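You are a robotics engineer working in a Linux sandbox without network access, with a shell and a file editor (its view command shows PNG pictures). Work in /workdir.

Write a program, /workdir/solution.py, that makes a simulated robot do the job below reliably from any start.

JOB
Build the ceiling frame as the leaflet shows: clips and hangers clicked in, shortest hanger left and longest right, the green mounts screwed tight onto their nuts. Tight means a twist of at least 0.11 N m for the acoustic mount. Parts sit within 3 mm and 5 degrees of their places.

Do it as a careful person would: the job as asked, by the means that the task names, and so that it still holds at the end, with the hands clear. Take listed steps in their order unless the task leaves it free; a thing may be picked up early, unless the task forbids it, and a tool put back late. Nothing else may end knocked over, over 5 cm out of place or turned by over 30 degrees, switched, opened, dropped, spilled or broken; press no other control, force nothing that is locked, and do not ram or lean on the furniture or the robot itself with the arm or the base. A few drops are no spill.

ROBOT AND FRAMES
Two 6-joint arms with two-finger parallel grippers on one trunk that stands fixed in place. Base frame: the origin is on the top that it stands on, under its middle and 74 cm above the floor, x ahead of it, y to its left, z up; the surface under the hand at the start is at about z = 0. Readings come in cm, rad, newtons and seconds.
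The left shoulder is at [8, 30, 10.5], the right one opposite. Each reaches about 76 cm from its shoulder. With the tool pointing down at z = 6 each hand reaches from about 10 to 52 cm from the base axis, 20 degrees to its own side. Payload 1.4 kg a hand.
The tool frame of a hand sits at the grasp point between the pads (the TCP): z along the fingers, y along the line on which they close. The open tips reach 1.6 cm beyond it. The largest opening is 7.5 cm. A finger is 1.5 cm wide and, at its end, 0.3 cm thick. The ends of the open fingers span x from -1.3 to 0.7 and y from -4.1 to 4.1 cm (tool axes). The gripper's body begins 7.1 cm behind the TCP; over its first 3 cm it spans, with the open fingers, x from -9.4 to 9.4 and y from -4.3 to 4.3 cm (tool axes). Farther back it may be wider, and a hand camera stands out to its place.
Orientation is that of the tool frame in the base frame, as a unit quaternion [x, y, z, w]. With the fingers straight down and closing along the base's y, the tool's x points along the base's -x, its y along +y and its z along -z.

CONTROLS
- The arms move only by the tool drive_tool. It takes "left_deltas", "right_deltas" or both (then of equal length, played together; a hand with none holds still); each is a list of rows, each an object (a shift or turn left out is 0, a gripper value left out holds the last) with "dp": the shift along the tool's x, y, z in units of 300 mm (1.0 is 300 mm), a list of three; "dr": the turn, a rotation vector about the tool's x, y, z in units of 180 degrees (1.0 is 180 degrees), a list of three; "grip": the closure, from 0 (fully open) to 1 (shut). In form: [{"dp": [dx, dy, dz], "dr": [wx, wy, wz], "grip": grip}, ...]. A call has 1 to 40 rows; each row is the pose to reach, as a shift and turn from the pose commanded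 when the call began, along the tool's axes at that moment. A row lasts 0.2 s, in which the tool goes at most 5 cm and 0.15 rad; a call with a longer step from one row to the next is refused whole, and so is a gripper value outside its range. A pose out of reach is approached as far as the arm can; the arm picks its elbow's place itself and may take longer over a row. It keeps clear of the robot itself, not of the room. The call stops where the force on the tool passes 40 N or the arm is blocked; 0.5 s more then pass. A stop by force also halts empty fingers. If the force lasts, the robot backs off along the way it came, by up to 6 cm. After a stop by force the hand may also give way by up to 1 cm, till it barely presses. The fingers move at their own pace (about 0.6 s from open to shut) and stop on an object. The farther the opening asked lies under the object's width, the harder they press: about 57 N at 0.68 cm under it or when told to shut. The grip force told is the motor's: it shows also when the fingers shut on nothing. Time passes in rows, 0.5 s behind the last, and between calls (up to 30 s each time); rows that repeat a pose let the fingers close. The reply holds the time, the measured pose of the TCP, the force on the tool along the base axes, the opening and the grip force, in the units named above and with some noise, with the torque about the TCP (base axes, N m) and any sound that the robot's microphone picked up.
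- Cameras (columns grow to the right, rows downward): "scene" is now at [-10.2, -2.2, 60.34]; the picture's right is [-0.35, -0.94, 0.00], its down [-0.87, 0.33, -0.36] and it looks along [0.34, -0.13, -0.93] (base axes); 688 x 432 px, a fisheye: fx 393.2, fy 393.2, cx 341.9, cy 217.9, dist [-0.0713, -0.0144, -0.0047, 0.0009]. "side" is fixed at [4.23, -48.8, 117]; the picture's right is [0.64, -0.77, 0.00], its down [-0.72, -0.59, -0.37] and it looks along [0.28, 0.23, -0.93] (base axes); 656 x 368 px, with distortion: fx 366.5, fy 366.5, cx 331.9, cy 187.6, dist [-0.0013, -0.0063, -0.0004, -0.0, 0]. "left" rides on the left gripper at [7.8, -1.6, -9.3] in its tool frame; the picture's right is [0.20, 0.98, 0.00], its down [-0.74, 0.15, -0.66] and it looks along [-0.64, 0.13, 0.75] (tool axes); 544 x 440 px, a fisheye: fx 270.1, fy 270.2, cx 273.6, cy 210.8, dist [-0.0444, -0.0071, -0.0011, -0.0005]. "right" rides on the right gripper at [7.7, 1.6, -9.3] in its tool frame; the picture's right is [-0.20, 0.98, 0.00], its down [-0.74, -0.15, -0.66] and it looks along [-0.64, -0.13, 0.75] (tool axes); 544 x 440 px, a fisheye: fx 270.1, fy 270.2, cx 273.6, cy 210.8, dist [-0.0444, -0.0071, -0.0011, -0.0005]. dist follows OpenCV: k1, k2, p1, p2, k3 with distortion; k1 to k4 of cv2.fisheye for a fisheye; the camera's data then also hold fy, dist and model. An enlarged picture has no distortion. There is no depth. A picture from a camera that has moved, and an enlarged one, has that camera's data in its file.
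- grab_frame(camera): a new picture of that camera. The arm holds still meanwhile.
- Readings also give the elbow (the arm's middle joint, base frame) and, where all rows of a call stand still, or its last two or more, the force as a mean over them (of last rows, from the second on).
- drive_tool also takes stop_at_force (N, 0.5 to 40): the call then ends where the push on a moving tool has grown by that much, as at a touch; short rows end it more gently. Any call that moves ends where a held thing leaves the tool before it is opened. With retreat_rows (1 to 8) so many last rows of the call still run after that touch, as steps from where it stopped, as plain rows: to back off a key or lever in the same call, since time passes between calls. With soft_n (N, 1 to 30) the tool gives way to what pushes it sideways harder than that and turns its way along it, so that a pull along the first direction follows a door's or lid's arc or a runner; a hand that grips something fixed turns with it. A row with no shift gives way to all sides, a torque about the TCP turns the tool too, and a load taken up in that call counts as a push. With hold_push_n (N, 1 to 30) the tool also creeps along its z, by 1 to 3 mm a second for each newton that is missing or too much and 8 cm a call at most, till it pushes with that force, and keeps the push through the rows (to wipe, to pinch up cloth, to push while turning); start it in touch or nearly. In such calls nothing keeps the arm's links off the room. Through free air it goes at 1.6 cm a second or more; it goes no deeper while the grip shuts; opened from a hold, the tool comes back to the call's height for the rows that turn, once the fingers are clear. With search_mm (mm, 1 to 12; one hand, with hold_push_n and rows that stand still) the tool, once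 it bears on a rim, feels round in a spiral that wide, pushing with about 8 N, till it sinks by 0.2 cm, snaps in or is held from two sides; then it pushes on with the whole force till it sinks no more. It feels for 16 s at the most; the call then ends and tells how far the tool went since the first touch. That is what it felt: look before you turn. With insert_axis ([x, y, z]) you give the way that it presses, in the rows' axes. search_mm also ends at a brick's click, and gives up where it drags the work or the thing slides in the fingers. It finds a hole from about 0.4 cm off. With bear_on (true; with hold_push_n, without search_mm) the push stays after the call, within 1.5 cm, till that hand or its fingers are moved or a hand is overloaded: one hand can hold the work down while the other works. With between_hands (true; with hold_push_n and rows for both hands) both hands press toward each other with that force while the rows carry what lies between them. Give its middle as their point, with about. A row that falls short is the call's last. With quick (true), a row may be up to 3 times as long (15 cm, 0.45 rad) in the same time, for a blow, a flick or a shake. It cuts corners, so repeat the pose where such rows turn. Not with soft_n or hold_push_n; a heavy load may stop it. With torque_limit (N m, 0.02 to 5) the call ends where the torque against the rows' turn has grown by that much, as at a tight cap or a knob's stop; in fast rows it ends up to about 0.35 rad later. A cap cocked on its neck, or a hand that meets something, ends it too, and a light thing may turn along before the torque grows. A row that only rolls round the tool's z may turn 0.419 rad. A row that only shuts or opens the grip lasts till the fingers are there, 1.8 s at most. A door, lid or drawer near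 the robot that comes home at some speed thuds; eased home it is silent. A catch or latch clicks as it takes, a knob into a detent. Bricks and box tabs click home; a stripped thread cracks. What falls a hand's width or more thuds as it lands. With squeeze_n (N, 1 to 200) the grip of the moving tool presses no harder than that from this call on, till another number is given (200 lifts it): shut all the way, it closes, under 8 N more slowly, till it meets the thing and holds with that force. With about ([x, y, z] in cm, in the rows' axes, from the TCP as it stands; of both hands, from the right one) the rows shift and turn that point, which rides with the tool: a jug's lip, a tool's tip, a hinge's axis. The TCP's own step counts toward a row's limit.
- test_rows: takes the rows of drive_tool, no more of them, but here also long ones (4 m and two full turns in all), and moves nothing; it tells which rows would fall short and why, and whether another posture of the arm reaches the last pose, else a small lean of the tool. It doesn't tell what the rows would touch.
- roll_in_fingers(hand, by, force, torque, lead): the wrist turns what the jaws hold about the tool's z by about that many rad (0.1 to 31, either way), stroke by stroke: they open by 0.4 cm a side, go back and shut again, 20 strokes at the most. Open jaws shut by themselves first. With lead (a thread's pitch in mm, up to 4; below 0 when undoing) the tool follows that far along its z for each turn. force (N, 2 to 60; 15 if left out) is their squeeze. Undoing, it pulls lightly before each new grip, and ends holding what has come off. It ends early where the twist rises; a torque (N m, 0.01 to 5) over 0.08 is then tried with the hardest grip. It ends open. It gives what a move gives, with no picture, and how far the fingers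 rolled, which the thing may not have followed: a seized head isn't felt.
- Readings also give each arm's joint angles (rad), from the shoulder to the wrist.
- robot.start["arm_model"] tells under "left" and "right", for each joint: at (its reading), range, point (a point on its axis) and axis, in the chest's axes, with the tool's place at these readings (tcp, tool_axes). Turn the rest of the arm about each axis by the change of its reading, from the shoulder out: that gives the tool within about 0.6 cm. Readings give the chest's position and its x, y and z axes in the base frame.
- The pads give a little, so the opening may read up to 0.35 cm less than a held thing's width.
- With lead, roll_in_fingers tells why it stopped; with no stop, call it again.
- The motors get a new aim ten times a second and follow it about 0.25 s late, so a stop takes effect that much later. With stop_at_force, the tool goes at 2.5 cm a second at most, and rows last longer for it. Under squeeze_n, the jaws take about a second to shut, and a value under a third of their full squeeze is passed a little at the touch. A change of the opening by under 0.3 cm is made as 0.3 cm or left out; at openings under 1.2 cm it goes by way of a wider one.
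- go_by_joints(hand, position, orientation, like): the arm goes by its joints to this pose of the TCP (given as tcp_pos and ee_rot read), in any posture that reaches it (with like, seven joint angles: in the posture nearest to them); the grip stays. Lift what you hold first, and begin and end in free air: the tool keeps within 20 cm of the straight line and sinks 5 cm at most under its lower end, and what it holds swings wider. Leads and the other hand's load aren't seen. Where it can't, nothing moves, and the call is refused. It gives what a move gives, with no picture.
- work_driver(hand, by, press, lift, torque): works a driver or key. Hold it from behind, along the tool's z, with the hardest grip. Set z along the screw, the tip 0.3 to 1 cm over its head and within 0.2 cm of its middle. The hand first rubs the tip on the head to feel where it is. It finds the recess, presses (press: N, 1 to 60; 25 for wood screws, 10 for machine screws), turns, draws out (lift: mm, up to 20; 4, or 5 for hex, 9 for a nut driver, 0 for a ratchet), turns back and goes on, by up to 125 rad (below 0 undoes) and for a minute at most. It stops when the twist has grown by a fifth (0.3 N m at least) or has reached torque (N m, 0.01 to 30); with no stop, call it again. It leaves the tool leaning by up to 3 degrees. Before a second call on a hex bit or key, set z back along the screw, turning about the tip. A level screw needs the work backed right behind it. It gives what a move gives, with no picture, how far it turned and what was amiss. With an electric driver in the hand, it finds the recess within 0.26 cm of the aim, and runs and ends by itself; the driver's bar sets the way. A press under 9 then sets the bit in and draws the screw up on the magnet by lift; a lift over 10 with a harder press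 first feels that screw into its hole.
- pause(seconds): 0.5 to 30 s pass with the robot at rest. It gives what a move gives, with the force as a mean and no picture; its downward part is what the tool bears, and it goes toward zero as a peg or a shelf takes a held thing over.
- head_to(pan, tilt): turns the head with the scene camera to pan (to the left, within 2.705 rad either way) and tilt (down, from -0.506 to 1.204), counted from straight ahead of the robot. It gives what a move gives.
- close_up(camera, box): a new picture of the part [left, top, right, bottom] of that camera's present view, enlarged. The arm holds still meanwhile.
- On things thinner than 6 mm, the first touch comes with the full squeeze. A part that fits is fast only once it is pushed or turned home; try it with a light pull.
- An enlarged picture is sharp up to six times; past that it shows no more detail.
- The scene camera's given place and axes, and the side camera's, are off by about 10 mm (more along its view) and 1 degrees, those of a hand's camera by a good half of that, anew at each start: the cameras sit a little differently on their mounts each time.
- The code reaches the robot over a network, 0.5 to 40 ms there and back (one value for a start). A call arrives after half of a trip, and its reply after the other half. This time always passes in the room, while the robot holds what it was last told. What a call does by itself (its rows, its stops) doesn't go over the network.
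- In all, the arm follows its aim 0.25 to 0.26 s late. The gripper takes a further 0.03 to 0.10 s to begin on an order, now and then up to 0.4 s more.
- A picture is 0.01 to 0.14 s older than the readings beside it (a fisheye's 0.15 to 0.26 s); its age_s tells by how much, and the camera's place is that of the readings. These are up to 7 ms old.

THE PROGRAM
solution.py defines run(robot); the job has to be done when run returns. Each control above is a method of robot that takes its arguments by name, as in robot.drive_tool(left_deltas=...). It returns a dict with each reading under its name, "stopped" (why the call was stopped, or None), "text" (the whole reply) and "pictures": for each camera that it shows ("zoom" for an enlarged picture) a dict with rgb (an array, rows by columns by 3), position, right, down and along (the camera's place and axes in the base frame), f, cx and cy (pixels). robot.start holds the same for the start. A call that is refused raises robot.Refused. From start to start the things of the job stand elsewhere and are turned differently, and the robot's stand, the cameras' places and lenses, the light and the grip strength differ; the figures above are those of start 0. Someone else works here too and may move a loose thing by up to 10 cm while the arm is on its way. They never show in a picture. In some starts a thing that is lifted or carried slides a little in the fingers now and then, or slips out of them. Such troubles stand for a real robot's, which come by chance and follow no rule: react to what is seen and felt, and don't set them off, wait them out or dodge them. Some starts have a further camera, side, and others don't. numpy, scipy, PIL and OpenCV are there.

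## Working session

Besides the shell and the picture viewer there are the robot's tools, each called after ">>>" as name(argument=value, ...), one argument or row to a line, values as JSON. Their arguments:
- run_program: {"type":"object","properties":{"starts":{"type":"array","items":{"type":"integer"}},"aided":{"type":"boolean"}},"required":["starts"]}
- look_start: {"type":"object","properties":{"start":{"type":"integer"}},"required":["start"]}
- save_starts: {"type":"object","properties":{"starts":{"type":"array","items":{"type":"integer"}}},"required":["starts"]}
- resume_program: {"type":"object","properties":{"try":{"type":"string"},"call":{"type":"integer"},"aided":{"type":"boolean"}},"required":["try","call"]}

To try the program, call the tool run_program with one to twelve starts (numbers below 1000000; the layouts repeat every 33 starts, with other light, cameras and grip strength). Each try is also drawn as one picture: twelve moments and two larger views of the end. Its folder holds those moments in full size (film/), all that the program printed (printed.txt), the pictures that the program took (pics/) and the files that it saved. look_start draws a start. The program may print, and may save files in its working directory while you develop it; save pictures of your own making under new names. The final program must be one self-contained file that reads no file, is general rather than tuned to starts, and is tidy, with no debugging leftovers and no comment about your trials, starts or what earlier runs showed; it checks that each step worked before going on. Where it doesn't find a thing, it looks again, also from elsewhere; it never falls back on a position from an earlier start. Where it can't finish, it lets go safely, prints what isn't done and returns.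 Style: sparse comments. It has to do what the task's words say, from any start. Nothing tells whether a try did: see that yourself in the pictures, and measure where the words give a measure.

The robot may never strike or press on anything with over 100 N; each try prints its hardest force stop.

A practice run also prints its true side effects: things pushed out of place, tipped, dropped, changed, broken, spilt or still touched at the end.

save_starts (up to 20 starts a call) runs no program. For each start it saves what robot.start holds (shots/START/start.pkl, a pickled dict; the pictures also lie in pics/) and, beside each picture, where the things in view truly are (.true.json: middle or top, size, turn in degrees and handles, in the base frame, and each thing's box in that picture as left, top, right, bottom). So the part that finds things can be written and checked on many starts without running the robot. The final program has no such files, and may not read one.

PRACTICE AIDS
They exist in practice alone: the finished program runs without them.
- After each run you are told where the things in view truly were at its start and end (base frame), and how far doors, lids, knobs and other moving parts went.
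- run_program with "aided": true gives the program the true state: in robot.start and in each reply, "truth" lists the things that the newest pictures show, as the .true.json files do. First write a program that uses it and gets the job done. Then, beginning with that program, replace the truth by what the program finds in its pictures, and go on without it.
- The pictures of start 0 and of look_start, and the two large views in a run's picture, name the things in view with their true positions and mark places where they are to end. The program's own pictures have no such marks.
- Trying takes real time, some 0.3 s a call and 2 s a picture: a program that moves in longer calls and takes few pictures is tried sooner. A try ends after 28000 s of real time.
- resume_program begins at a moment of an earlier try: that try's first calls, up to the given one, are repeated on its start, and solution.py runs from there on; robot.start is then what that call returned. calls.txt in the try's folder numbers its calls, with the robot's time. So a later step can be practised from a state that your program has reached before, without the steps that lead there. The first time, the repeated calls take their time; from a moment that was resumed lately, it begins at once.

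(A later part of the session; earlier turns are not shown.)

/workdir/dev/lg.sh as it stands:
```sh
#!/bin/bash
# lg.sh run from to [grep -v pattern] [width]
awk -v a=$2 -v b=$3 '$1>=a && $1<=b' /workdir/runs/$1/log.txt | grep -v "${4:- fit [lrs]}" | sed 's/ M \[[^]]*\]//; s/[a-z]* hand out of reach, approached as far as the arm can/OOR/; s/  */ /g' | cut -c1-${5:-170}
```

>>> run_program(
  starts=[341,400,403,406,409,412,415,418,420,421,424,427],
  aided=true,
)

```text
start 341: the program ran to its end; ended at 2740 s after 1651 calls; force stops 0; side effects: none; picture: runs/053_start341/film.png
truly, at the start (base frame, cm): long channel middle [27.4, -24.9, 0.9], turned -6.0 degrees; long channel middle [35.5, -35.9, 0.9], turned 2.0 degrees; short channel middle [34.3, 21.2, 0.9], turned 9.0 degrees; short channel middle [29.7, 29.8, 0.9], turned 2.0 degrees; short channel middle [28.6, 37.1, 0.9], turned 0.0 degrees; saddle clip middle [14.4, -45.7, 1.6], turned -60.0 degrees; saddle clip middle [4.9, -48.1, 1.6], turned 102.0 degrees; saddle clip middle [32.1, -45.5, 1.6], turned -31.0 degrees; saddle clip middle [29.0, -54.7, 1.6], turned -84.0 degrees; saddle clip middle [42.0, -44.6, 1.6], turned 87.0 degrees; saddle clip middle [37.3, -55.7, 1.6], turned -22.0 degrees; short hanger middle [30.4, 48.4, 1.3], turned 153.0 degrees; medium hanger middle [41.0, 46.5, 1.3], turned -171.0 degrees; long hanger middle [14.4, 47.1, 1.0], turned 21.0 degrees; acoustic mount middle [49.7, 23.9, 1.5], turned 87.0 degrees; acoustic mount middle [59.4, 29.3, 1.5], turned -120.0 degrees
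truly, at the end (base frame, cm): long channel middle [38.2, -2.0, 2.1], turned 90.0 degrees; long channel middle [23.9, -2.0, 2.1], turned 90.0 degrees; short channel middle [31.0, 8.5, 3.9], turned 0.0 degrees; short channel middle [31.0, -12.5, 3.9], turned 0.0 degrees; short channel middle [31.0, -2.0, 3.9], turned 0.0 degrees; saddle clip middle [38.2, 8.5, 3.5], turned -89.0 degrees; saddle clip middle [23.9, 8.5, 3.5], turned -91.0 degrees; saddle clip middle [23.8, -12.5, 3.5], turned -90.0 degrees; saddle clip middle [23.9, -2.0, 3.5], turned -90.0 degrees; saddle clip middle [38.2, -12.5, 3.5], turned 90.0 degrees; saddle clip middle [38.2, -2.0, 3.5], turned 91.0 degrees; short hanger middle [31.0, 8.5, 7.0], turned 179.0 degrees; medium hanger middle [31.0, -2.0, 8.0], turned 0.0 degrees; long hanger middle [31.0, -12.5, 9.0], turned 180.0 degrees; acoustic mount middle [31.0, 8.5, 11.0], turned 51.0 degrees; acoustic mount middle [31.0, -2.0, 13.0], turned 151.0 degrees
143: Setback: the long channel does not go in
214: Setback: the short channel is gone
299: Setback: the short channel is gone
336: Setback: the short channel does not go in
365: Setback: the short channel does not lie in its place
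575: Setback: the clip does not go in
908: INJECTED miss 1.3
916: Setback: the mount does not go in
935: INJECTED fall
942: Setback: the mount is gone
1475: Setback: the mount is gone
1519: Setback: the mount is gone
1651: The ceiling frame is built.
real 3817 s, cpu 448 s

start 400: the program ran to its end; ended at 2575 s after 1605 calls; force stops 0; side effects: none; picture: runs/053_start400/film.png
truly, at the start (base frame, cm): long channel middle [27.5, -40.4, 0.9], turned 176.0 degrees; long channel middle [39.3, -49.5, 0.9], turned -1.0 degrees; short channel middle [33.0, 4.9, 0.9], turned -2.0 degrees; short channel middle [39.5, 14.3, 0.9], turned -3.0 degrees; short channel middle [30.5, 21.3, 0.9], turned 0.0 degrees; saddle clip middle [15.6, -48.8, 1.6], turned -103.0 degrees; saddle clip middle [25.0, -63.1, 1.6], turned -55.0 degrees; saddle clip middle [32.9, -57.0, 1.6], turned -69.0 degrees; saddle clip middle [44.1, -71.9, 1.6], turned -71.0 degrees; saddle clip middle [41.0, -58.4, 1.6], turned -98.0 degrees; saddle clip middle [49.5, -59.0, 1.6], turned -5.0 degrees; short hanger middle [18.5, 38.5, 1.3], turned 175.0 degrees; medium hanger middle [54.9, 37.1, 1.3], turned 106.0 degrees; long hanger middle [11.0, 16.6, 1.0], turned -162.0 degrees; acoustic mount middle [55.4, 6.5, 1.5], turned -7.0 degrees; acoustic mount middle [61.2, 13.1, 1.5], turned -152.0 degrees
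truly, at the end (base frame, cm): long channel middle [28.8, -17.0, 2.1], turned -90.0 degrees; long channel middle [43.2, -17.0, 2.1], turned 90.0 degrees; short channel middle [36.0, -27.5, 3.9], turned 0.0 degrees; short channel middle [36.0, -6.5, 3.9], turned 0.0 degrees; short channel middle [36.0, -17.0, 3.9], turned 0.0 degrees; saddle clip middle [28.8, -27.5, 3.5], turned -90.0 degrees; saddle clip middle [28.8, -17.0, 3.5], turned -90.0 degrees; saddle clip middle [28.8, -6.5, 3.5], turned -90.0 degrees; saddle clip middle [43.2, -6.5, 3.5], turned -90.0 degrees; saddle clip middle [43.1, -27.5, 3.5], turned -89.0 degrees; saddle clip middle [43.2, -17.0, 3.5], turned 90.0 degrees; short hanger middle [36.0, -6.5, 7.0], turned 0.0 degrees; medium hanger middle [36.0, -17.0, 8.0], turned 0.0 degrees; long hanger middle [36.0, -27.5, 9.0], turned 0.0 degrees; acoustic mount middle [36.0, -6.5, 11.0], turned -13.0 degrees; acoustic mount middle [36.0, -17.0, 13.0], turned -142.0 degrees
690: Setback: the clip does not go in
1011: INJECTED miss 0.9
1018: INJECTED fall
1025: Setback: the mount is gone
1261: Setback: the mount does not go in
1605: The ceiling frame is built.
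real 3697 s, cpu 402 s

start 403: the program ran to its end; ended at 2063 s after 1219 calls; force stops 0; side effects: none; picture: runs/053_start403/film.png
truly, at the start (base frame, cm): long channel middle [21.0, -17.8, 0.9], turned -14.0 degrees; long channel middle [43.9, -28.9, 0.9], turned 0.0 degrees; short channel middle [33.9, 25.4, 0.9], turned 6.0 degrees; short channel middle [33.0, 34.5, 0.9], turned 0.0 degrees; short channel middle [38.2, 46.0, 0.9], turned 176.0 degrees; saddle clip middle [21.5, -39.0, 1.6], turned 3.0 degrees; saddle clip middle [10.8, -46.8, 1.6], turned -96.0 degrees; saddle clip middle [29.6, -41.3, 1.6], turned -129.0 degrees; saddle clip middle [27.5, -50.3, 1.6], turned -108.0 degrees; saddle clip middle [44.2, -47.2, 1.6], turned 171.0 degrees; saddle clip middle [53.5, -51.2, 1.6], turned 176.0 degrees; short hanger middle [34.5, 53.2, 1.3], turned -174.0 degrees; medium hanger middle [54.2, 55.1, 1.3], turned 148.0 degrees; long hanger middle [18.5, 47.1, 1.0], turned -121.0 degrees; acoustic mount middle [50.9, 30.4, 1.5], turned -71.0 degrees; acoustic mount middle [60.0, 32.5, 1.5], turned 45.0 degrees
truly, at the end (base frame, cm): long channel middle [28.8, 3.0, 2.1], turned 90.0 degrees; long channel middle [43.2, 3.0, 2.1], turned 90.0 degrees; short channel middle [36.1, 3.0, 3.9], turned 0.0 degrees; short channel middle [36.0, 13.5, 3.9], turned 0.0 degrees; short channel middle [36.0, -7.5, 3.9], turned 180.0 degrees; saddle clip middle [28.8, 13.5, 3.5], turned -89.0 degrees; saddle clip middle [43.2, 3.0, 3.5], turned -90.0 degrees; saddle clip middle [28.8, -7.5, 3.5], turned -90.0 degrees; saddle clip middle [28.8, 3.0, 3.5], turned -90.0 degrees; saddle clip middle [43.2, -7.5, 3.5], turned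 -89.0 degrees; saddle clip middle [43.2, 13.5, 3.5], turned 90.0 degrees; short hanger middle [36.0, 13.5, 7.0], turned 179.0 degrees; medium hanger middle [36.1, 3.0, 8.0], turned -180.0 degrees; long hanger middle [36.0, -7.5, 9.0], turned -180.0 degrees; acoustic mount middle [36.0, 13.5, 11.0], turned 10.0 degrees; acoustic mount middle [36.1, 3.0, 13.0], turned -39.0 degrees
372: Setback: the clip is gone
823: INJECTED miss 1.3
866: INJECTED fall
1219: The ceiling frame is built.
real 2939 s, cpu 200 s

start 406: the program ran to its end; ended at 2268 s after 1445 calls; force stops 0; side effects: none; picture: runs/053_start406/film.png
truly, at the start (base frame, cm): long channel middle [35.6, -41.2, 0.9], turned 0.0 degrees; long channel middle [29.6, -49.1, 0.9], turned -6.0 degrees; short channel middle [35.4, 15.3, 0.9], turned 104.0 degrees; short channel middle [14.7, -4.2, 0.9], turned 108.0 degrees; short channel middle [12.3, 17.1, 0.9], turned 0.0 degrees; saddle clip middle [26.0, -62.0, 1.6], turned -75.0 degrees; saddle clip middle [19.2, -60.3, 1.6], turned 86.0 degrees; saddle clip middle [33.0, -57.6, 1.6], turned -91.0 degrees; saddle clip middle [26.1, -72.9, 1.6], turned 125.0 degrees; saddle clip middle [41.7, -58.2, 1.6], turned -109.0 degrees; saddle clip middle [52.7, -58.5, 1.6], turned 153.0 degrees; short hanger middle [35.5, 35.8, 1.3], turned -54.0 degrees; medium hanger middle [47.5, 36.0, 1.3], turned -71.0 degrees; long hanger middle [18.0, 27.6, 1.0], turned -44.0 degrees; acoustic mount middle [46.5, 8.2, 1.5], turned 140.0 degrees; acoustic mount middle [56.0, 12.4, 1.5], turned -19.0 degrees
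truly, at the end (base frame, cm): long channel middle [28.8, -17.0, 2.1], turned 90.0 degrees; long channel middle [43.2, -17.0, 2.1], turned 90.0 degrees; short channel middle [36.0, -6.5, 3.9], turned 180.0 degrees; short channel middle [36.0, -27.5, 3.9], turned 0.0 degrees; short channel middle [36.0, -17.0, 3.9], turned 0.0 degrees; saddle clip middle [28.8, -6.5, 3.5], turned -90.0 degrees; saddle clip middle [28.8, -27.5, 3.5], turned 90.0 degrees; saddle clip middle [28.8, -17.0, 3.5], turned -90.0 degrees; saddle clip middle [43.2, -6.5, 3.5], turned -91.0 degrees; saddle clip middle [43.2, -27.5, 3.5], turned -91.0 degrees; saddle clip middle [43.2, -17.0, 3.5], turned 90.0 degrees; short hanger middle [36.0, -6.5, 7.0], turned -1.0 degrees; medium hanger middle [36.0, -17.0, 8.0], turned 0.0 degrees; long hanger middle [36.0, -27.5, 9.0], turned 0.0 degrees; acoustic mount middle [36.0, -6.5, 11.0], turned -136.0 degrees; acoustic mount middle [36.0, -17.0, 13.0], turned -160.0 degrees
535: Setback: the clip does not go in
549: Setback: the clip does not go in
606: Setback: the clip does not go in
941: INJECTED miss 0.9
950: Setback: the mount does not go in
1002: INJECTED fall
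1009: Setback: the mount is gone
1028: Setback: the right hand has met something
1050: Setback: the mount is gone
1445: The ceiling frame is built.
real 3213 s, cpu 269 s

start 409: the program ran to its end; ended at 1837 s after 1249 calls; force stops 0; side effects: cf mount1 is still touched; picture: runs/053_start409/film.png
truly, at the start (base frame, cm): long channel middle [21.4, -50.5, 0.9], turned 175.0 degrees; long channel middle [39.5, -59.0, 0.9], turned 178.0 degrees; short channel middle [34.7, -4.1, 0.9], turned 0.0 degrees; short channel middle [35.5, 7.4, 0.9], turned -5.0 degrees; short channel middle [12.2, 2.3, 0.9], turned 69.0 degrees; saddle clip middle [15.2, -60.9, 1.6], turned 20.0 degrees; saddle clip middle [22.9, -72.8, 1.6], turned -39.0 degrees; saddle clip middle [31.4, -68.8, 1.6], turned -92.0 degrees; saddle clip middle [30.7, -76.7, 1.6], turned -92.0 degrees; saddle clip middle [47.1, -71.2, 1.6], turned -99.0 degrees; saddle clip middle [38.3, -67.3, 1.6], turned -92.0 degrees; short hanger middle [44.8, 26.5, 1.3], turned 128.0 degrees; medium hanger middle [44.6, 19.5, 1.3], turned 99.0 degrees; long hanger middle [31.8, 19.6, 1.0], turned 104.0 degrees; acoustic mount middle [54.5, -0.6, 1.5], turned -148.0 degrees; acoustic mount middle [64.5, -0.5, 1.5], turned 57.0 degrees
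truly, at the end (base frame, cm): 
159: Setback: the long channel does not go in
211: Setback: the long channel does not go in
402: Setback: the clip does not go in
421: Setback: the clip does not go in
524: Setback: the clip is gone
872: INJECTED miss 2.1
881: Setback: the mount does not go in
1021: INJECTED fall
1028: Setback: the mount is gone
1103: Setback: the right hand has met something
1109: Setback: the right hand has met something
1172: Setback: the jig is not seen from the hand
1176: Setback: the jig is not seen from the hand
1180: Setback: the jig is not seen from the hand
1184: Setback: the jig is not seen from the hand
1188: Setback: the jig is not seen from the hand
1192: Setback: the jig is not seen from the hand
1196: Setback: the jig is not seen from the hand
1200: Setback: the jig is not seen from the hand
1204: Setback: the jig is not seen from the hand
1208: Setback: the jig is not seen from the hand
1212: Setback: the jig is not seen from the hand
1216: Setback: the jig is not seen from the hand
1220: Setback: the jig is not seen from the hand
1224: Setback: the jig is not seen from the hand
1228: Setback: the jig is not seen from the hand
1232: Setback: the jig is not seen from the hand
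1236: Setback: the jig is not seen from the hand
1240: Setback: the jig is not seen from the hand
1244: Setback: the jig is not seen from the hand
1248: Setback: the right hand has met something
1249: Not done: mount, mount
real 2724 s, cpu 264 s

start 412: the program ran to its end; ended at 2261 s after 1468 calls; force stops 0; side effects: none; picture: runs/053_start412/film.png
truly, at the start (base frame, cm): long channel middle [31.2, 1.1, 0.9], turned -1.0 degrees; long channel middle [39.1, -7.2, 0.9], turned -179.0 degrees; short channel middle [21.6, 42.7, 0.9], turned -171.0 degrees; short channel middle [29.0, 51.4, 0.9], turned 1.0 degrees; short channel middle [34.2, 59.8, 0.9], turned 2.0 degrees; saddle clip middle [11.3, -2.9, 1.6], turned 1.0 degrees; saddle clip middle [28.7, -15.5, 1.6], turned -62.0 degrees; saddle clip middle [43.0, -20.7, 1.6], turned -87.0 degrees; saddle clip middle [30.7, -30.5, 1.6], turned 114.0 degrees; saddle clip middle [59.9, -3.6, 1.6], turned 46.0 degrees; saddle clip middle [45.0, -29.3, 1.6], turned -105.0 degrees; short hanger middle [34.6, 78.9, 1.3], turned 159.0 degrees; medium hanger middle [31.2, 70.2, 1.3], turned 35.0 degrees; long hanger middle [14.4, 71.8, 1.0], turned -15.0 degrees; acoustic mount middle [45.8, 48.9, 1.5], turned -48.0 degrees; acoustic mount middle [56.7, 54.2, 1.5], turned -44.0 degrees
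truly, at the end (base frame, cm): long channel middle [28.8, 23.0, 2.1], turned -90.0 degrees; long channel middle [43.1, 23.0, 2.1], turned -90.0 degrees; short channel middle [36.0, 23.0, 3.9], turned 180.0 degrees; short channel middle [36.0, 33.5, 3.9], turned 0.0 degrees; short channel middle [36.0, 12.5, 3.9], turned 0.0 degrees; saddle clip middle [43.1, 23.0, 3.5], turned -90.0 degrees; saddle clip middle [28.8, 33.5, 3.5], turned -90.0 degrees; saddle clip middle [43.1, 33.5, 3.5], turned 90.0 degrees; saddle clip middle [28.8, 12.5, 3.5], turned -90.0 degrees; saddle clip middle [43.1, 12.5, 3.5], turned 91.0 degrees; saddle clip middle [28.8, 23.0, 3.5], turned -90.0 degrees; short hanger middle [36.0, 33.5, 7.0], turned 179.0 degrees; medium hanger middle [36.0, 23.0, 8.0], turned 0.0 degrees; long hanger middle [36.0, 12.5, 9.0], turned 180.0 degrees; acoustic mount middle [36.0, 33.5, 11.0], turned 125.0 degrees; acoustic mount middle [36.0, 23.0, 13.0], turned -114.0 degrees
737: Setback: the clip does not go in
1002: INJECTED miss 1.0
1012: INJECTED fall
1019: Setback: the mount is gone
1037: Setback: the left hand has met something
1043: Setback: the left hand has met something
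1054: Setback: the mount is gone
1468: The ceiling frame is built.
real 3336 s, cpu 353 s

start 415: the program ran to its end; ended at 2241 s after 1433 calls; force stops 0; side effects: none; picture: runs/053_start415/film.png
truly, at the start (base frame, cm): long channel middle [32.6, -49.2, 0.9], turned -3.0 degrees; long channel middle [38.0, -58.2, 0.9], turned -2.0 degrees; short channel middle [21.2, -4.8, 0.9], turned 166.0 degrees; short channel middle [33.0, 4.5, 0.9], turned 0.0 degrees; short channel middle [18.0, 11.6, 0.9], turned 4.0 degrees; saddle clip middle [3.9, -56.1, 1.6], turned -84.0 degrees; saddle clip middle [13.0, -77.2, 1.6], turned 152.0 degrees; saddle clip middle [27.0, -68.9, 1.6], turned -122.0 degrees; saddle clip middle [32.8, -79.0, 1.6], turned -22.0 degrees; saddle clip middle [52.6, -65.7, 1.6], turned -101.0 degrees; saddle clip middle [43.5, -78.4, 1.6], turned -8.0 degrees; short hanger middle [33.6, 17.8, 1.3], turned -90.0 degrees; medium hanger middle [53.4, 17.7, 1.3], turned 123.0 degrees; long hanger middle [19.1, 27.0, 1.0], turned 70.0 degrees; acoustic mount middle [45.1, -6.4, 1.5], turned -138.0 degrees; acoustic mount middle [59.1, 8.5, 1.5], turned 55.0 degrees
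truly, at the end (base frame, cm): long channel middle [43.2, -27.0, 2.1], turned 90.0 degrees; long channel middle [28.8, -27.0, 2.1], turned -90.0 degrees; short channel middle [36.1, -27.0, 3.9], turned 180.0 degrees; short channel middle [36.0, -37.5, 3.9], turned 0.0 degrees; short channel middle [36.0, -16.5, 3.9], turned 0.0 degrees; saddle clip middle [28.8, -37.5, 3.5], turned 90.0 degrees; saddle clip middle [28.8, -16.5, 3.5], turned -90.0 degrees; saddle clip middle [28.8, -27.0, 3.5], turned -90.0 degrees; saddle clip middle [43.2, -37.5, 3.5], turned 90.0 degrees; saddle clip middle [43.2, -16.5, 3.5], turned -90.0 degrees; saddle clip middle [43.2, -27.0, 3.5], turned 90.0 degrees; short hanger middle [36.0, -16.5, 7.0], turned -1.0 degrees; medium hanger middle [36.1, -27.0, 8.0], turned 0.0 degrees; long hanger middle [36.0, -37.5, 9.0], turned 0.0 degrees; acoustic mount middle [36.0, -16.5, 11.0], turned -97.0 degrees; acoustic mount middle [36.1, -27.0, 13.0], turned -116.0 degrees
159: Setback: the long channel is gone
200: Setback: the long channel does not go in
238: Setback: the long channel does not go in
259: Setback: the long channel does not go in
971: INJECTED miss 0.7
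981: INJECTED fall
988: Setback: the mount is gone
1016: Setback: the mount is gone
1112: Setback: the mount does not go in
1433: The ceiling frame is built.
real 3232 s, cpu 284 s

start 418: the program ran to its end; ended at 2441 s after 1463 calls; force stops 0; side effects: none; picture: runs/053_start418/film.png
truly, at the start (base frame, cm): long channel middle [34.7, -29.4, 0.9], turned -2.0 degrees; long channel middle [34.5, -39.0, 0.9], turned -6.0 degrees; short channel middle [10.5, 4.2, 0.9], turned -82.0 degrees; short channel middle [39.4, 49.1, 0.9], turned 10.0 degrees; short channel middle [33.3, 19.8, 0.9], turned 165.0 degrees; saddle clip middle [23.6, -53.1, 1.6], turned 21.0 degrees; saddle clip middle [16.1, -58.4, 1.6], turned -81.0 degrees; saddle clip middle [32.6, -48.4, 1.6], turned -16.0 degrees; saddle clip middle [28.0, -62.5, 1.6], turned 40.0 degrees; saddle clip middle [47.1, -59.2, 1.6], turned 133.0 degrees; saddle clip middle [49.2, -50.6, 1.6], turned -78.0 degrees; short hanger middle [33.9, 37.6, 1.3], turned 18.0 degrees; medium hanger middle [50.4, 40.6, 1.3], turned -97.0 degrees; long hanger middle [22.1, 32.9, 1.0], turned -152.0 degrees; acoustic mount middle [50.9, 14.6, 1.5], turned -110.0 degrees; acoustic mount middle [45.7, 31.1, 1.5], turned -156.0 degrees
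truly, at the end (base frame, cm): long channel middle [28.8, -7.0, 2.1], turned 90.0 degrees; long channel middle [43.2, -7.0, 2.1], turned 90.0 degrees; short channel middle [36.0, -17.5, 3.9], turned 180.0 degrees; short channel middle [36.0, -7.0, 3.9], turned 0.0 degrees; short channel middle [36.0, 3.5, 3.9], turned 180.0 degrees; saddle clip middle [28.9, -17.5, 3.5], turned 90.0 degrees; saddle clip middle [28.8, -7.0, 3.5], turned -90.0 degrees; saddle clip middle [43.2, -17.5, 3.5], turned 90.0 degrees; saddle clip middle [28.8, 3.5, 3.5], turned 90.0 degrees; saddle clip middle [43.2, 3.5, 3.5], turned -90.0 degrees; saddle clip middle [43.2, -7.0, 3.5], turned -90.0 degrees; short hanger middle [36.0, 3.5, 7.0], turned 180.0 degrees; medium hanger middle [36.0, -7.0, 8.0], turned 0.0 degrees; long hanger middle [36.0, -17.5, 9.0], turned -1.0 degrees; acoustic mount middle [36.0, 3.5, 11.0], turned -123.0 degrees; acoustic mount middle [36.0, -7.0, 13.0], turned 78.0 degrees
245: Setback: the short channel does not go in
847: INJECTED miss 0.5
855: INJECTED fall
862: Setback: the mount is gone
1463: The ceiling frame is built.
real 3433 s, cpu 341 s

start 420: the program ran to its end; ended at 4749 s after 2524 calls; force stops 0; side effects: none; picture: runs/053_start420/film.png
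truly, at the start (base frame, cm): long channel middle [25.0, 2.5, 0.9], turned 161.0 degrees; long channel middle [33.9, -9.8, 0.9], turned -2.0 degrees; short channel middle [36.5, 46.1, 0.9], turned 0.0 degrees; short channel middle [33.9, 54.3, 0.9], turned -2.0 degrees; short channel middle [35.3, 63.6, 0.9], turned 10.0 degrees; saddle clip middle [16.1, -17.8, 1.6], turned -99.0 degrees; saddle clip middle [24.4, -23.2, 1.6], turned -34.0 degrees; saddle clip middle [36.0, -17.7, 1.6], turned -102.0 degrees; saddle clip middle [25.3, -30.7, 1.6], turned 165.0 degrees; saddle clip middle [59.2, -19.4, 1.6], turned 163.0 degrees; saddle clip middle [50.7, -30.3, 1.6], turned 164.0 degrees; short hanger middle [21.1, 73.7, 1.3], turned -81.0 degrees; medium hanger middle [35.9, 77.0, 1.3], turned 51.0 degrees; long hanger middle [7.2, 69.1, 1.0], turned 13.0 degrees; acoustic mount middle [62.8, 48.7, 1.5], turned 163.0 degrees; acoustic mount middle [50.4, 52.8, 1.5], turned 72.0 degrees
truly, at the end (base frame, cm): long channel middle [43.1, 22.9, 2.1], turned -90.0 degrees; long channel middle [28.8, 22.9, 2.1], turned 90.0 degrees; short channel middle [36.0, 33.5, 3.9], turned 0.0 degrees; short channel middle [36.0, 23.0, 3.9], turned 0.0 degrees; short channel middle [35.9, 12.5, 3.9], turned 0.0 degrees; saddle clip middle [28.8, 12.4, 3.5], turned -90.0 degrees; saddle clip middle [43.1, 22.9, 3.5], turned 90.0 degrees; saddle clip middle [43.1, 33.4, 3.5], turned -90.0 degrees; saddle clip middle [28.8, 22.9, 3.5], turned -90.0 degrees; saddle clip middle [43.1, 12.4, 3.5], turned -90.0 degrees; saddle clip middle [28.7, 33.4, 3.5], turned -90.0 degrees; short hanger middle [36.0, 33.5, 7.0], turned 0.0 degrees; medium hanger middle [40.0, -72.5,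 -72.3], turned -46.0 degrees; long hanger middle [7.2, 69.1, 1.0], turned 13.0 degrees; acoustic mount middle [62.8, 48.7, 1.5], turned 163.0 degrees; acoustic mount middle [50.4, 52.8, 1.5], turned 72.0 degrees
163: Setback: the long channel is gone
202: Setback: the long channel does not go in
381: Setback: the clip does not go in
398: Setback: the clip does not go in
519: Setback: the clip is gone
877: Setback: the medium hanger is gone
2524: Not done: medium hanger, long hanger, mount, mount, mount
real 6740 s, cpu 2098 s

start 421: the program ran to its end; ended at 1994 s after 1229 calls; force stops 0; side effects: none; picture: runs/053_start421/film.png
truly, at the start (base frame, cm): long channel middle [29.1, -28.8, 0.9], turned -4.0 degrees; long channel middle [35.5, -38.4, 0.9], turned 3.0 degrees; short channel middle [8.9, 11.0, 0.9], turned -12.0 degrees; short channel middle [33.1, 22.4, 0.9], turned -9.0 degrees; short channel middle [33.8, 34.8, 0.9], turned 2.0 degrees; saddle clip middle [24.9, -51.4, 1.6], turned 135.0 degrees; saddle clip middle [16.3, -59.3, 1.6], turned 155.0 degrees; saddle clip middle [33.2, -48.1, 1.6], turned -166.0 degrees; saddle clip middle [33.2, -57.2, 1.6], turned -175.0 degrees; saddle clip middle [40.9, -56.8, 1.6], turned 98.0 degrees; saddle clip middle [50.1, -54.1, 1.6], turned -171.0 degrees; short hanger middle [32.5, 41.0, 3.8], turned 0.0 degrees; medium hanger middle [35.8, 49.6, 1.3], turned -110.0 degrees; long hanger middle [24.9, 45.6, 1.0], turned -118.0 degrees; acoustic mount middle [43.8, 14.0, 1.5], turned -113.0 degrees; acoustic mount middle [58.9, 23.0, 1.5], turned 36.0 degrees
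truly, at the end (base frame, cm): long channel middle [28.8, -7.0, 2.1], turned 90.0 degrees; long channel middle [43.2, -7.0, 2.1], turned 90.0 degrees; short channel middle [36.0, -17.5, 3.9], turned 0.0 degrees; short channel middle [36.0, 3.5, 3.9], turned 0.0 degrees; short channel middle [36.0, -7.0, 3.9], turned 0.0 degrees; saddle clip middle [28.8, -17.5, 3.5], turned -90.0 degrees; saddle clip middle [28.8, -7.0, 3.5], turned -90.0 degrees; saddle clip middle [43.3, -17.5, 3.5], turned -89.0 degrees; saddle clip middle [28.8, 3.5, 3.5], turned -90.0 degrees; saddle clip middle [43.2, -7.0, 3.5], turned 90.0 degrees; saddle clip middle [43.2, 3.5, 3.5], turned -90.0 degrees; short hanger middle [36.0, 3.5, 7.0], turned 0.0 degrees; medium hanger middle [36.0, -7.0, 8.0], turned 180.0 degrees; long hanger middle [36.0, -17.5, 9.0], turned 0.0 degrees; acoustic mount middle [36.0, 3.5, 11.0], turned -10.0 degrees; acoustic mount middle [36.0, -7.0, 13.0], turned -25.0 degrees
607: Setback: the medium hanger is gone
794: INJECTED miss 1.8
803: Setback: the mount does not go in
822: INJECTED fall
829: Setback: the mount is gone
1033: Setback: the mount does not go in
1229: The ceiling frame is built.
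real 2781 s, cpu 222 s

start 424: the program ran to its end; ended at 2231 s after 1432 calls; force stops 0; side effects: none; picture: runs/053_start424/film.png
truly, at the start (base frame, cm): long channel middle [24.6, -9.8, 0.9], turned 5.0 degrees; long channel middle [28.9, -18.3, 0.9], turned 2.0 degrees; short channel middle [32.5, 35.6, 0.9], turned 0.0 degrees; short channel middle [22.3, 42.9, 0.9], turned -177.0 degrees; short channel middle [33.8, 50.9, 0.9], turned 2.0 degrees; saddle clip middle [26.8, -28.5, 1.6], turned -59.0 degrees; saddle clip middle [26.2, -38.5, 1.6], turned 17.0 degrees; saddle clip middle [35.0, -29.6, 1.6], turned 58.0 degrees; saddle clip middle [47.0, -35.7, 1.6], turned 104.0 degrees; saddle clip middle [52.5, -16.1, 1.6], turned 14.0 degrees; saddle clip middle [38.6, -38.4, 1.6], turned -25.0 degrees; short hanger middle [35.0, 63.1, 1.3], turned -126.0 degrees; medium hanger middle [46.9, 61.9, 1.3], turned -111.0 degrees; long hanger middle [15.3, 61.2, 1.0], turned 93.0 degrees; acoustic mount middle [67.1, 40.6, 1.5], turned -177.0 degrees; acoustic mount middle [49.9, 39.0, 1.5], turned -89.0 degrees
truly, at the end (base frame, cm): long channel middle [28.8, 13.0, 2.1], turned 90.0 degrees; long channel middle [43.2, 13.0, 2.1], turned -90.0 degrees; short channel middle [36.0, 13.0, 3.9], turned 0.0 degrees; short channel middle [36.0, 23.5, 3.9], turned 180.0 degrees; short channel middle [36.0, 2.5, 3.9], turned 0.0 degrees; saddle clip middle [43.2, 23.5, 3.5], turned 90.0 degrees; saddle clip middle [43.2, 2.5, 3.5], turned 90.0 degrees; saddle clip middle [28.8, 2.5, 3.5], turned 90.0 degrees; saddle clip middle [28.8, 23.5, 3.5], turned -90.0 degrees; saddle clip middle [43.2, 13.0, 3.5], turned 90.0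 degrees; saddle clip middle [28.8, 13.0, 3.5], turned -90.0 degrees; short hanger middle [36.0, 23.5, 7.0], turned 180.0 degrees; medium hanger middle [36.0, 13.0, 8.0], turned 180.0 degrees; long hanger middle [36.0, 2.5, 9.0], turned -180.0 degrees; acoustic mount middle [36.0, 23.5, 11.0], turned 164.0 degrees; acoustic mount middle [36.0, 13.0, 13.0], turned -40.0 degrees
637: Setback: the clip does not go in
934: INJECTED miss 2.2
942: Setback: the mount does not go in
955: INJECTED fall
962: Setback: the mount is gone
980: Setback: the left hand has met something
1173: Setback: the mount does not go in
1223: Setback: the mount does not go in
1432: The ceiling frame is built.
real 3223 s, cpu 306 s

start 427: the program ran to its end; ended at 2155 s after 1356 calls; force stops 0; side effects: none; picture: runs/053_start427/film.png
truly, at the start (base frame, cm): long channel middle [23.6, 0.1, 0.9], turned -176.0 degrees; long channel middle [38.2, -9.0, 0.9], turned 0.0 degrees; short channel middle [29.3, 45.8, 0.9], turned 0.0 degrees; short channel middle [26.6, 53.4, 0.9], turned -179.0 degrees; short channel middle [27.6, 70.2, 0.9], turned 89.0 degrees; saddle clip middle [14.5, -15.2, 1.6], turned -76.0 degrees; saddle clip middle [19.5, -23.7, 1.6], turned -105.0 degrees; saddle clip middle [41.2, -21.2, 1.6], turned -114.0 degrees; saddle clip middle [29.4, -28.1, 1.6], turned 27.0 degrees; saddle clip middle [58.5, -18.6, 1.6], turned 132.0 degrees; saddle clip middle [54.3, -27.4, 1.6], turned 16.0 degrees; short hanger middle [35.3, 76.5, 1.3], turned 59.0 degrees; medium hanger middle [42.7, 69.7, 1.3], turned -70.0 degrees; long hanger middle [14.3, 73.9, 1.0], turned -122.0 degrees; acoustic mount middle [49.9, 54.4, 1.5], turned 142.0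 degrees; acoustic mount middle [46.8, 46.4, 1.5], turned -167.0 degrees
truly, at the end (base frame, cm): long channel middle [28.8, 23.0, 2.1], turned 90.0 degrees; long channel middle [43.2, 23.0, 2.1], turned 90.0 degrees; short channel middle [36.0, 23.0, 3.9], turned 0.0 degrees; short channel middle [36.0, 33.5, 3.9], turned 180.0 degrees; short channel middle [36.1, 12.5, 3.9], turned 0.0 degrees; saddle clip middle [28.8, 33.5, 3.5], turned -90.0 degrees; saddle clip middle [28.8, 23.0, 3.5], turned -90.0 degrees; saddle clip middle [43.2, 33.5, 3.5], turned -90.0 degrees; saddle clip middle [28.8, 12.5, 3.5], turned 90.0 degrees; saddle clip middle [43.2, 12.5, 3.5], turned -90.0 degrees; saddle clip middle [43.2, 23.0, 3.5], turned 90.0 degrees; short hanger middle [36.0, 33.5, 7.0], turned -1.0 degrees; medium hanger middle [36.0, 23.0, 8.0], turned 180.0 degrees; long hanger middle [36.1, 12.5, 9.0], turned 0.0 degrees; acoustic mount middle [36.0, 33.5, 11.0], turned 148.0 degrees; acoustic mount middle [36.0, 23.0, 13.0], turned -36.0 degrees
234: Setback: the long channel does not go in
252: Setback: the long channel does not go in
944: INJECTED miss 1.3
953: Setback: the mount does not go in
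965: INJECTED fall
972: Setback: the mount is gone
1356: The ceiling frame is built.
real 3206 s, cpu 290 s
```

```bash
cd /workdir; dev/lg.sh 053_start420 845 882 ' fit [lr]' 190
```

```text
 846 1201.0 HOP medium hanger left [35.8 77.8 1.3] lean 34 to [25.3 -7. 2.3] lean 34 w 1.0 spot cost 10.4
 846 1201.0 > put_down left 
 847 1208.7 . drive l 30 [24.83 -7.28 6.03] F [0. 2. 0.3] w 0.99 51.9 
 849 1210.5 . drive l 3 [24.22 -7.89 3.91] F [0.6 0.2 1.4] w 0.99 51.7 
 850 1211.6 . drive l 3 [24.54 -8.08 3.54] F [ 0.9 -1.5 0.3] w 0.99 52.3 
 851 1212.6 . drive l 2 [24.56 -8.37 3.49] F [ 0.8 -0.2 0.5] w 0.99 51.9 
 852 1213.5 . drive l 2 [24.55 -8.3 3.18] F [-0.6 -1.1 0.4] w 0.99 51.5 
 853 1214.4 . drive l 2 [24.51 -8.29 2.9 ] F [0.3 0. 0.6] w 0.99 52.4 
 854 1215.4 . drive l 2 [24.54 -8.32 2.86] F [0. 0.5 1.8] w 0.99 51.9 
 855 1216.3 . drive l 2 [24.56 -8.38 2.69] F [0.2 0.6 0.9] w 0.99 51.7 
 856 1217.2 . drive l 2 [24.63 -8.55 2.52] F [0. 0.7 2.4] w 1.0 51.8 
 857 1218.2 . drive l 2 [24.71 -8.57 2.49] F [-1.9 0.7 4.5] w 1.0 51.9 
 858 1219.1 . drive l 2 [24.85 -8.73 2.49] F [-0.9 0.8 4.6] w 1.0 51.6 
 859 1220.1 . drive l 2 [24.83 -8.76 2.48] F [-0.9 2.3 6.2] w 1.0 52.0 
 860 1221.0 . drive l 2 [24.84 -8.76 2.51] F [-0.3 0.6 2. ] w 1.0 51.5 
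 861 1222.1 . drive l 2 [25.19 -8.54 2.56] F [0.3 0.7 2.1] w 3.2 0.0 
 862 1223.9 . drive l 6 [23.97 -6.84 5.79] F [0.1 0.2 0.3] w 3.21 0.0 
 863 1224.9 HOP medium hanger right [24.2 -5.4 1.3] lean 38 to [16.2 5.9 8.9] lean 52 w 1.0 spot cost 7.4
 864 1230.2 . drive l 21 [18.6 49.65 13.4 ] F [-0.3 -1.8 -0.5] w 3.21 0.1 
 864 1230.2 > pick right medium hanger 
 865 1233.2 . drive r 12 [ 27.71 -12.12 5.23] F [0.1 0. 1. ] w 3.2 0.1 
 867 1234.7 HOP medium hanger right [23.5 -4.6 1.3] lean 38 to [19. 1.4 8.9] lean 52 w 1.0 spot cost 7.4
 867 1234.7 > pick right medium hanger 
 868 1236.0 . drive r 1 [ 26.87 -10.96 5.03] F [-1.1 0.5 0. ] w 3.2 0.1 
 870 1238.0 . drive r 5 [26.04 -9.62 3.64] F [0.3 0.2 0.4] w 3.2 0.0 
 872 1239.8 . drive r 4 [25.34 -8.66 2.02] F [ 1.5 0.4 -0.8] w 3.2 0.0 
 873 1240.9 . drive r 2 {'squeeze_n': 200} [25.25 -8.69 1.95] F [0.6 0.3 1.2] w 0.99 52.2 
 874 1242.7 . drive r 6 [25.11 -8.74 5.64] F [ 0.3 -0.1 -0.8] w 0.99 52.1 
 876 1244.0 HOP medium hanger right [23.2 -4.5 1.3] lean 38 to [16.2 4.9 8.9] lean 52 w 1.0 spot cost 6.7
 876 1244.0 > put_down right 
 877 1250.2 . drive r 25 [15.83 3.93 12.06] F [0.7 1.1 0.4] w 0.36 51.7 
 877 1250.2 ! trouble in put_down the medium hanger is gone
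 877 1250.2 PRINT Setback: the medium hanger is gone
 878 1251.2 > survey medium hanger
 878 1251.2 > search_by_change 
 879 1255.6 . drive r 19 [ 28.34 -36.41 12.98] F [-0.7 -0.9 -2.8] w 0.34 52.2 
 881 1256.7 CHANGES []
```

```bash
cd /workdir && dev/lg.sh 053_start409 1092 1181 'xxxx' 170 | grep -v 'frame s 0.[4-9]' | cut -c1-150 | awk '!/\. drive/ || NR%2==0' | head -90; dev/lg.sh 053_start409 1244 1250 'xxxx' 170
```

```text
1093 1570.2 fit right pic 1093 mount s 0.52 0.52 n 185 p 50 sur 1.4 [-0.37 -0.23 0.39 -0.62 0.56 -0.13]
1093 1570.2 fit right pic 1093 mount s 0.53 0.53 n 188 p 53 sur 0.6 [-0.37 -0.22 0.4 -0.75 0.58 -1. ]
1094 1572.3 . drive r 5 [ 34.39 -33.3 6.81] F [0.3 0.1 0.5] w 5.4 0.1 
1095 1572.3 fit right pic 1095 mount s 0.55 0.55 n 184 p 56 sur 0.6 [-0.04 -0.04 0.07 0.62 0.32 -1.44]
1095 1572.3 fit right pic 1095 mount s 0.55 0.55 n 184 p 56 sur 0.3 [-0.04 -0.04 0.07 0.61 0.33 -1.95]
1097 1575.4 . drive r 2 [ 34.99 -33.17 4.57] F [-0.6 0.4 -0.6] w 5.4 0.1 
1099 1578.6 . drive r 5 [ 35.05 -33.27 8.45] F [ 0.7 1. -0.9] w 2.88 50.7 
1100 1579.6 HOP none
1100 1579.6 HOP aside [ 19.75 -63.88 2.92] tilt 180
1100 1579.6 > put_down right 
1101 1591.3 . drive r 34 [ 18.78 -63.15 7.73] F [0.9 4. 5.7] w 2.88 50.0 
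1103 1595.4 . drive r 11 [ 18.52 -66.81 8.37] F [-0.4 2.3 -2.5] w 2.88 51.0 
1103 1595.4 ! trouble in put_down the right hand has met something
1103 1595.4 PRINT Setback: the right hand has met something
1104 1596.4 HOP none
1104 1596.4 HOP aside [ 14.04 -60.86 2.92] tilt 180
1104 1596.4 > put_down right 
1105 1600.5 . drive r 4 [ 12.23 -61.56 7.9 ] F [ 1.7 0.6 -0.3] w 2.88 50.4 
1107 1602.0 . drive r 1 [ 12.24 -61.25 7.67] F [0.4 0. 6.6] w 2.88 51.4 
1109 1606.4 . drive r 13 [ 11.68 -62.11 8.22] F [-0.1 0. -1.3] w 2.88 50.5 
1109 1606.4 ! trouble in put_down the right hand has met something
1109 1606.4 PRINT Setback: the right hand has met something
1110 1607.4 HOP none
1110 1607.4 HOP aside [20.75 -1.58 2.92] tilt 180
1110 1607.4 > put_down right 
1111 1617.4 . drive r 27 [20.53 -2.09 5.92] F [ 0.5 -1.6 -2.2] w 2.88 50.5 
1113 1619.5 . drive r 3 [20.62 -1.64 4.31] F [ 0.2 -0.3 0.7] w 2.88 50.4 
1115 1621.3 . drive r 2 [20.65 -1.64 4.29] F [-0.3 -0.1 5.8] w 2.88 50.4 
1117 1623.1 . drive r 2 [20.67 -1.63 4.29] F [-0.8 -1.3 0.5] w 2.88 50.8 
1119 1626.0 . drive r 6 [20.32 -2.52 8.73] F [ 0.2 -0.1 -1. ] w 5.07 0.0 
1120 1627.0 > survey mount
1120 1627.0 > search_by_change 
1123 1635.4 CHANGES [[21.0, -2.0, 2.0], [31.0, -39.0, 4.0], [29.0, -49.0, 2.0], [45.0, -17.0, 4.0]]
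1129 1642.4 . drive r 6 [20.81 -2.99 12.41] F [ 0.9 -1. 0. ] w 7.48 0.1 
1130 1642.4 fit right pic 1128 frame s 0.00 0.00 n 0 p 0 sur 0.0 [0. 0. 0. 0. 0. 0.]
1130 1642.4 EXAM mount around [-16. 26. 2.] score 0.44 at [-15.6 25.7 2. ] tilt 179 []
1130 1642.4 KNOWN mmo(65,0) mmo(21,-1) missing []
1131 1648.1 HOP mount left [65.1 0.4 1.5] lean 48 to [41.6 -0.3 3.3] lean 48 w 3.8 spot cost 8.5
1134 1654.7 > pick left mount 
1136 1658.3 fit left pic 1136 mount s 0.49 0.49 n 225 p 53 sur 1.4 [ 0.03 -0.25 0.23 -0.22 -0.56 2.67]
1136 1658.3 fit left pic 1136 mount s 0.49 0.49 n 229 p 55 sur 1.6 [ 0.04 -0.15 0.24 0.31 -0.87 -7.61]
1137 1660.1 . drive l 4 [62.84 -0.43 5.48] F [-1.5 2. 0.3] w 5.91 0.1 
1138 1660.1 fit left pic 1138 mount s 0.54 0.54 n 259 p 75 sur 1.1 [ 0.04 0.08 0.35 -0.1 -0.54 0.09]
1138 1660.1 fit left pic 1138 mount s 0.54 0.54 n 262 p 75 sur 1.3 [ 0.05 0.07 0.35 -0.11 -0.54 5.02]
1140 1663.1 . drive l 2 {'squeeze_n': 200} [64.08 -0.92 3.83] F [-1.8 0.8 -0.7] w 3.64 50.9 
1142 1664.6 fit left pic 1142 mount s 0.48 0.48 n 300 p 69 sur 0.8 [-0.03 -0.01 -0.09 0.21 -0.09 -0.07]
1143 1665.9 HOP mount left [65. 0.3 1.5] lean 48 to [42. -3.4 3.3] lean 48 w 3.8 spot cost 6.7
1143 1665.9 > put_down left 
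1145 1668.9 fit left pic 1145 mount s 0.51 0.51 n 301 p 77 sur 0.2 [-0.02 0.02 0. 0.04 0.02 -0.03]
1147 1671.4 . drive l 3 [41.39 -4.39 4.08] F [-0.8 1. -0.3] w 3.64 51.3 
1149 1673.2 . drive l 2 [41.57 -4.53 3.85] F [-0.2 -0.1 0.7] w 3.64 51.0 
1151 1675.1 . drive l 2 [41.63 -4.69 3.81] F [-0.3 -0.1 3.3] w 3.64 50.8 
1153 1677.3 . drive l 2 [41.7 -4.7 3.95] F [-0.1 -0.2 0.2] w 5.82 0.0 
1155 1680.1 HOP mount right [42.8 -3.8 1.5] lean 16 to [ 36.9 -26.7 15. ] lean 16 w 3.8 PLACE cost 3.2
1156 1683.3 > pick right mount 
1158 1687.9 fit right pic 1158 mount s 0.56 0.56 n 264 p 83 sur 0.7 [-0.2 0.1 0.02 -0.01 -0.18 1. ]
1158 1687.9 fit right pic 1158 mount s 0.57 0.57 n 265 p 83 sur 0.4 [-0.2 0.1 0.02 -0.02 -0.18 0.93]
1159 1690.1 . drive r 5 [41.76 -4.08 5.56] F [ 0.8 0.8 -0.1] w 5.99 0.1 
1161 1691.0 fit right pic 1161 mount s 0.52 0.52 n 318 p 87 sur 1.2 [-0.01 -0.16 0.11 0.18 -0.14 -2.15]
1161 1691.0 fit right pic 1161 mount s 0.53 0.53 n 319 p 88 sur 1.0 [-0.01 -0.15 0.11 0.23 -0.14 4.88]
1162 1693.0 . drive r 4 [41.97 -4.19 3.85] F [-1.3 0. -0.2] w 5.99 0.0 
1164 1694.8 . drive r 2 [41.92 -4.31 3.26] F [0. 1.2 0. ] w 5.99 0.0 
1166 1696.9 . drive r 2 {'squeeze_n': 200} [41.87 -4.43 3.44] F [-1.1 -0.9 -0.1] w 3.64 51.4 
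1168 1698.6 fit right pic 1168 mount s 0.53 0.53 n 330 p 92 sur 0.9 [ 0.02 -0.01 -0.02 -0.89 -0.18 -0.19]
1169 1699.9 HOP mount right [42.6 -3.9 1.5] lean 16 to [ 36.9 -26.7 15. ] lean 16 w 3.8 PLACE cost 3.0
1169 1699.9 > fit right 
1171 1702.2 fit right pic 1171 mount s 0.57 0.57 n 287 p 90 sur 0.3 [-0.04 -0.01 0.03 -0.09 0.07 -0.15]
1171 1702.2 fit right pic 1171 frame s 0.16 0.16 n 976 p -87 sur 2.7 [-0.17 -0.31 0.09 -0.11 0.25 -0.38]
1172 1704.9 . drive r 6 [ 35.8 -27.11 21.08] F [-1.1 0.8 -0.8] w 3.64 51.0 
1172 1704.9 ! trouble in fit the jig is not seen from the hand
1172 1704.9 PRINT Setback: the jig is not seen from the hand
1173 1705.9 HOP mount right [42.6 -3.9 1.5] lean 16 to [ 36.9 -26.8 15. ] lean 16 w 3.8 PLACE cost 3.0
1173 1705.9 > fit right 
1175 1707.3 fit right pic 1175 mount s 0.56 0.56 n 286 p 88 sur 0.2 [-0. 0. 0. 0.04 -0. -0.3 ]
1175 1707.3 fit right pic 1175 frame s 0.15 0.15 n 952 p -97 sur 0.6 [-0.02 -0. -0.02 -0.02 0.11 0.07]
1176 1709.9 . drive r 6 [ 36.1 -27.45 21.06] F [-0.1 -0.2 -1. ] w 3.64 50.8 
1176 1709.9 ! trouble in fit the jig is not seen from the hand
1176 1709.9 PRINT Setback: the jig is not seen from the hand
1177 1710.9 HOP mount right [42.6 -3.9 1.5] lean 16 to [ 36.9 -26.7 15. ] lean 16 w 3.8 PLACE cost 3.0
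1177 1710.9 > fit right 
1179 1712.7 fit right pic 1179 mount s 0.54 0.54 n 294 p 85 sur 0.2 [ 0.02 0.01 -0.01 0.11 -0.04 -0.29]
1179 1712.7 fit right pic 1179 frame s 0.10 0.10 n 900 p -136 sur 1.0 [ 0.02 -0.06 0.1 0.04 -0.07 -0.13]
1180 1715.5 . drive r 6 [ 35.89 -27.14 21.15] F [-1.2 0.3 -1.3] w 3.64 50.7 
1180 1715.5 ! trouble in fit the jig is not seen from the hand
1180 1715.5 PRINT Setback: the jig is not seen from the hand
1181 1716.5 HOP mount right [42.6 -3.9 1.5] lean 16 to [ 36.9 -26.9 15. ] lean 16 w 3.8 PLACE cost 3.0
1181 1716.5 > fit right 
1244 1827.0 . drive r 5 [ 36.2 -27.69 20.41] F [-2.1 0.6 -0.5] w 3.64 51.2 
1244 1827.0 ! trouble in fit the jig is not seen from the hand
1244 1827.0 PRINT Setback: the jig is not seen from the hand
1244 1827.0 HOP aside [ 26.07 -53.17 0. ] tilt 0
1244 1827.0 > put_down right 
1245 1831.7 . drive r 18 [ 24.15 -52.55 6.97] F [0.8 1.1 5.9] w 3.64 51.5 
1246 1831.7 fit right pic 1246 mount s 0.51 0.51 n 329 p 84 sur 0.2 [ 0. 0. -0.02 0.11 0.25 -0.05]
1247 1833.1 . drive r 3 [ 24.12 -52.65 6.78] F [-1.5 3.8 21.7] w 3.64 51.6 
1248 1836.1 . drive r 12 [ 25.73 -55.36 7.35] F [-0.5 0.2 -1.4] w 3.64 51.1 
1248 1836.1 ! trouble in put_down the right hand has met something
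1248 1836.1 PRINT Setback: the right hand has met something
1249 1837.4 . drive r 4 [ 18.72 -49.86 13.41] F [ 1.1 -0.9 0.2] w 3.64 51.4 
1249 1837.4 PRINT Not done: mount, mount
```

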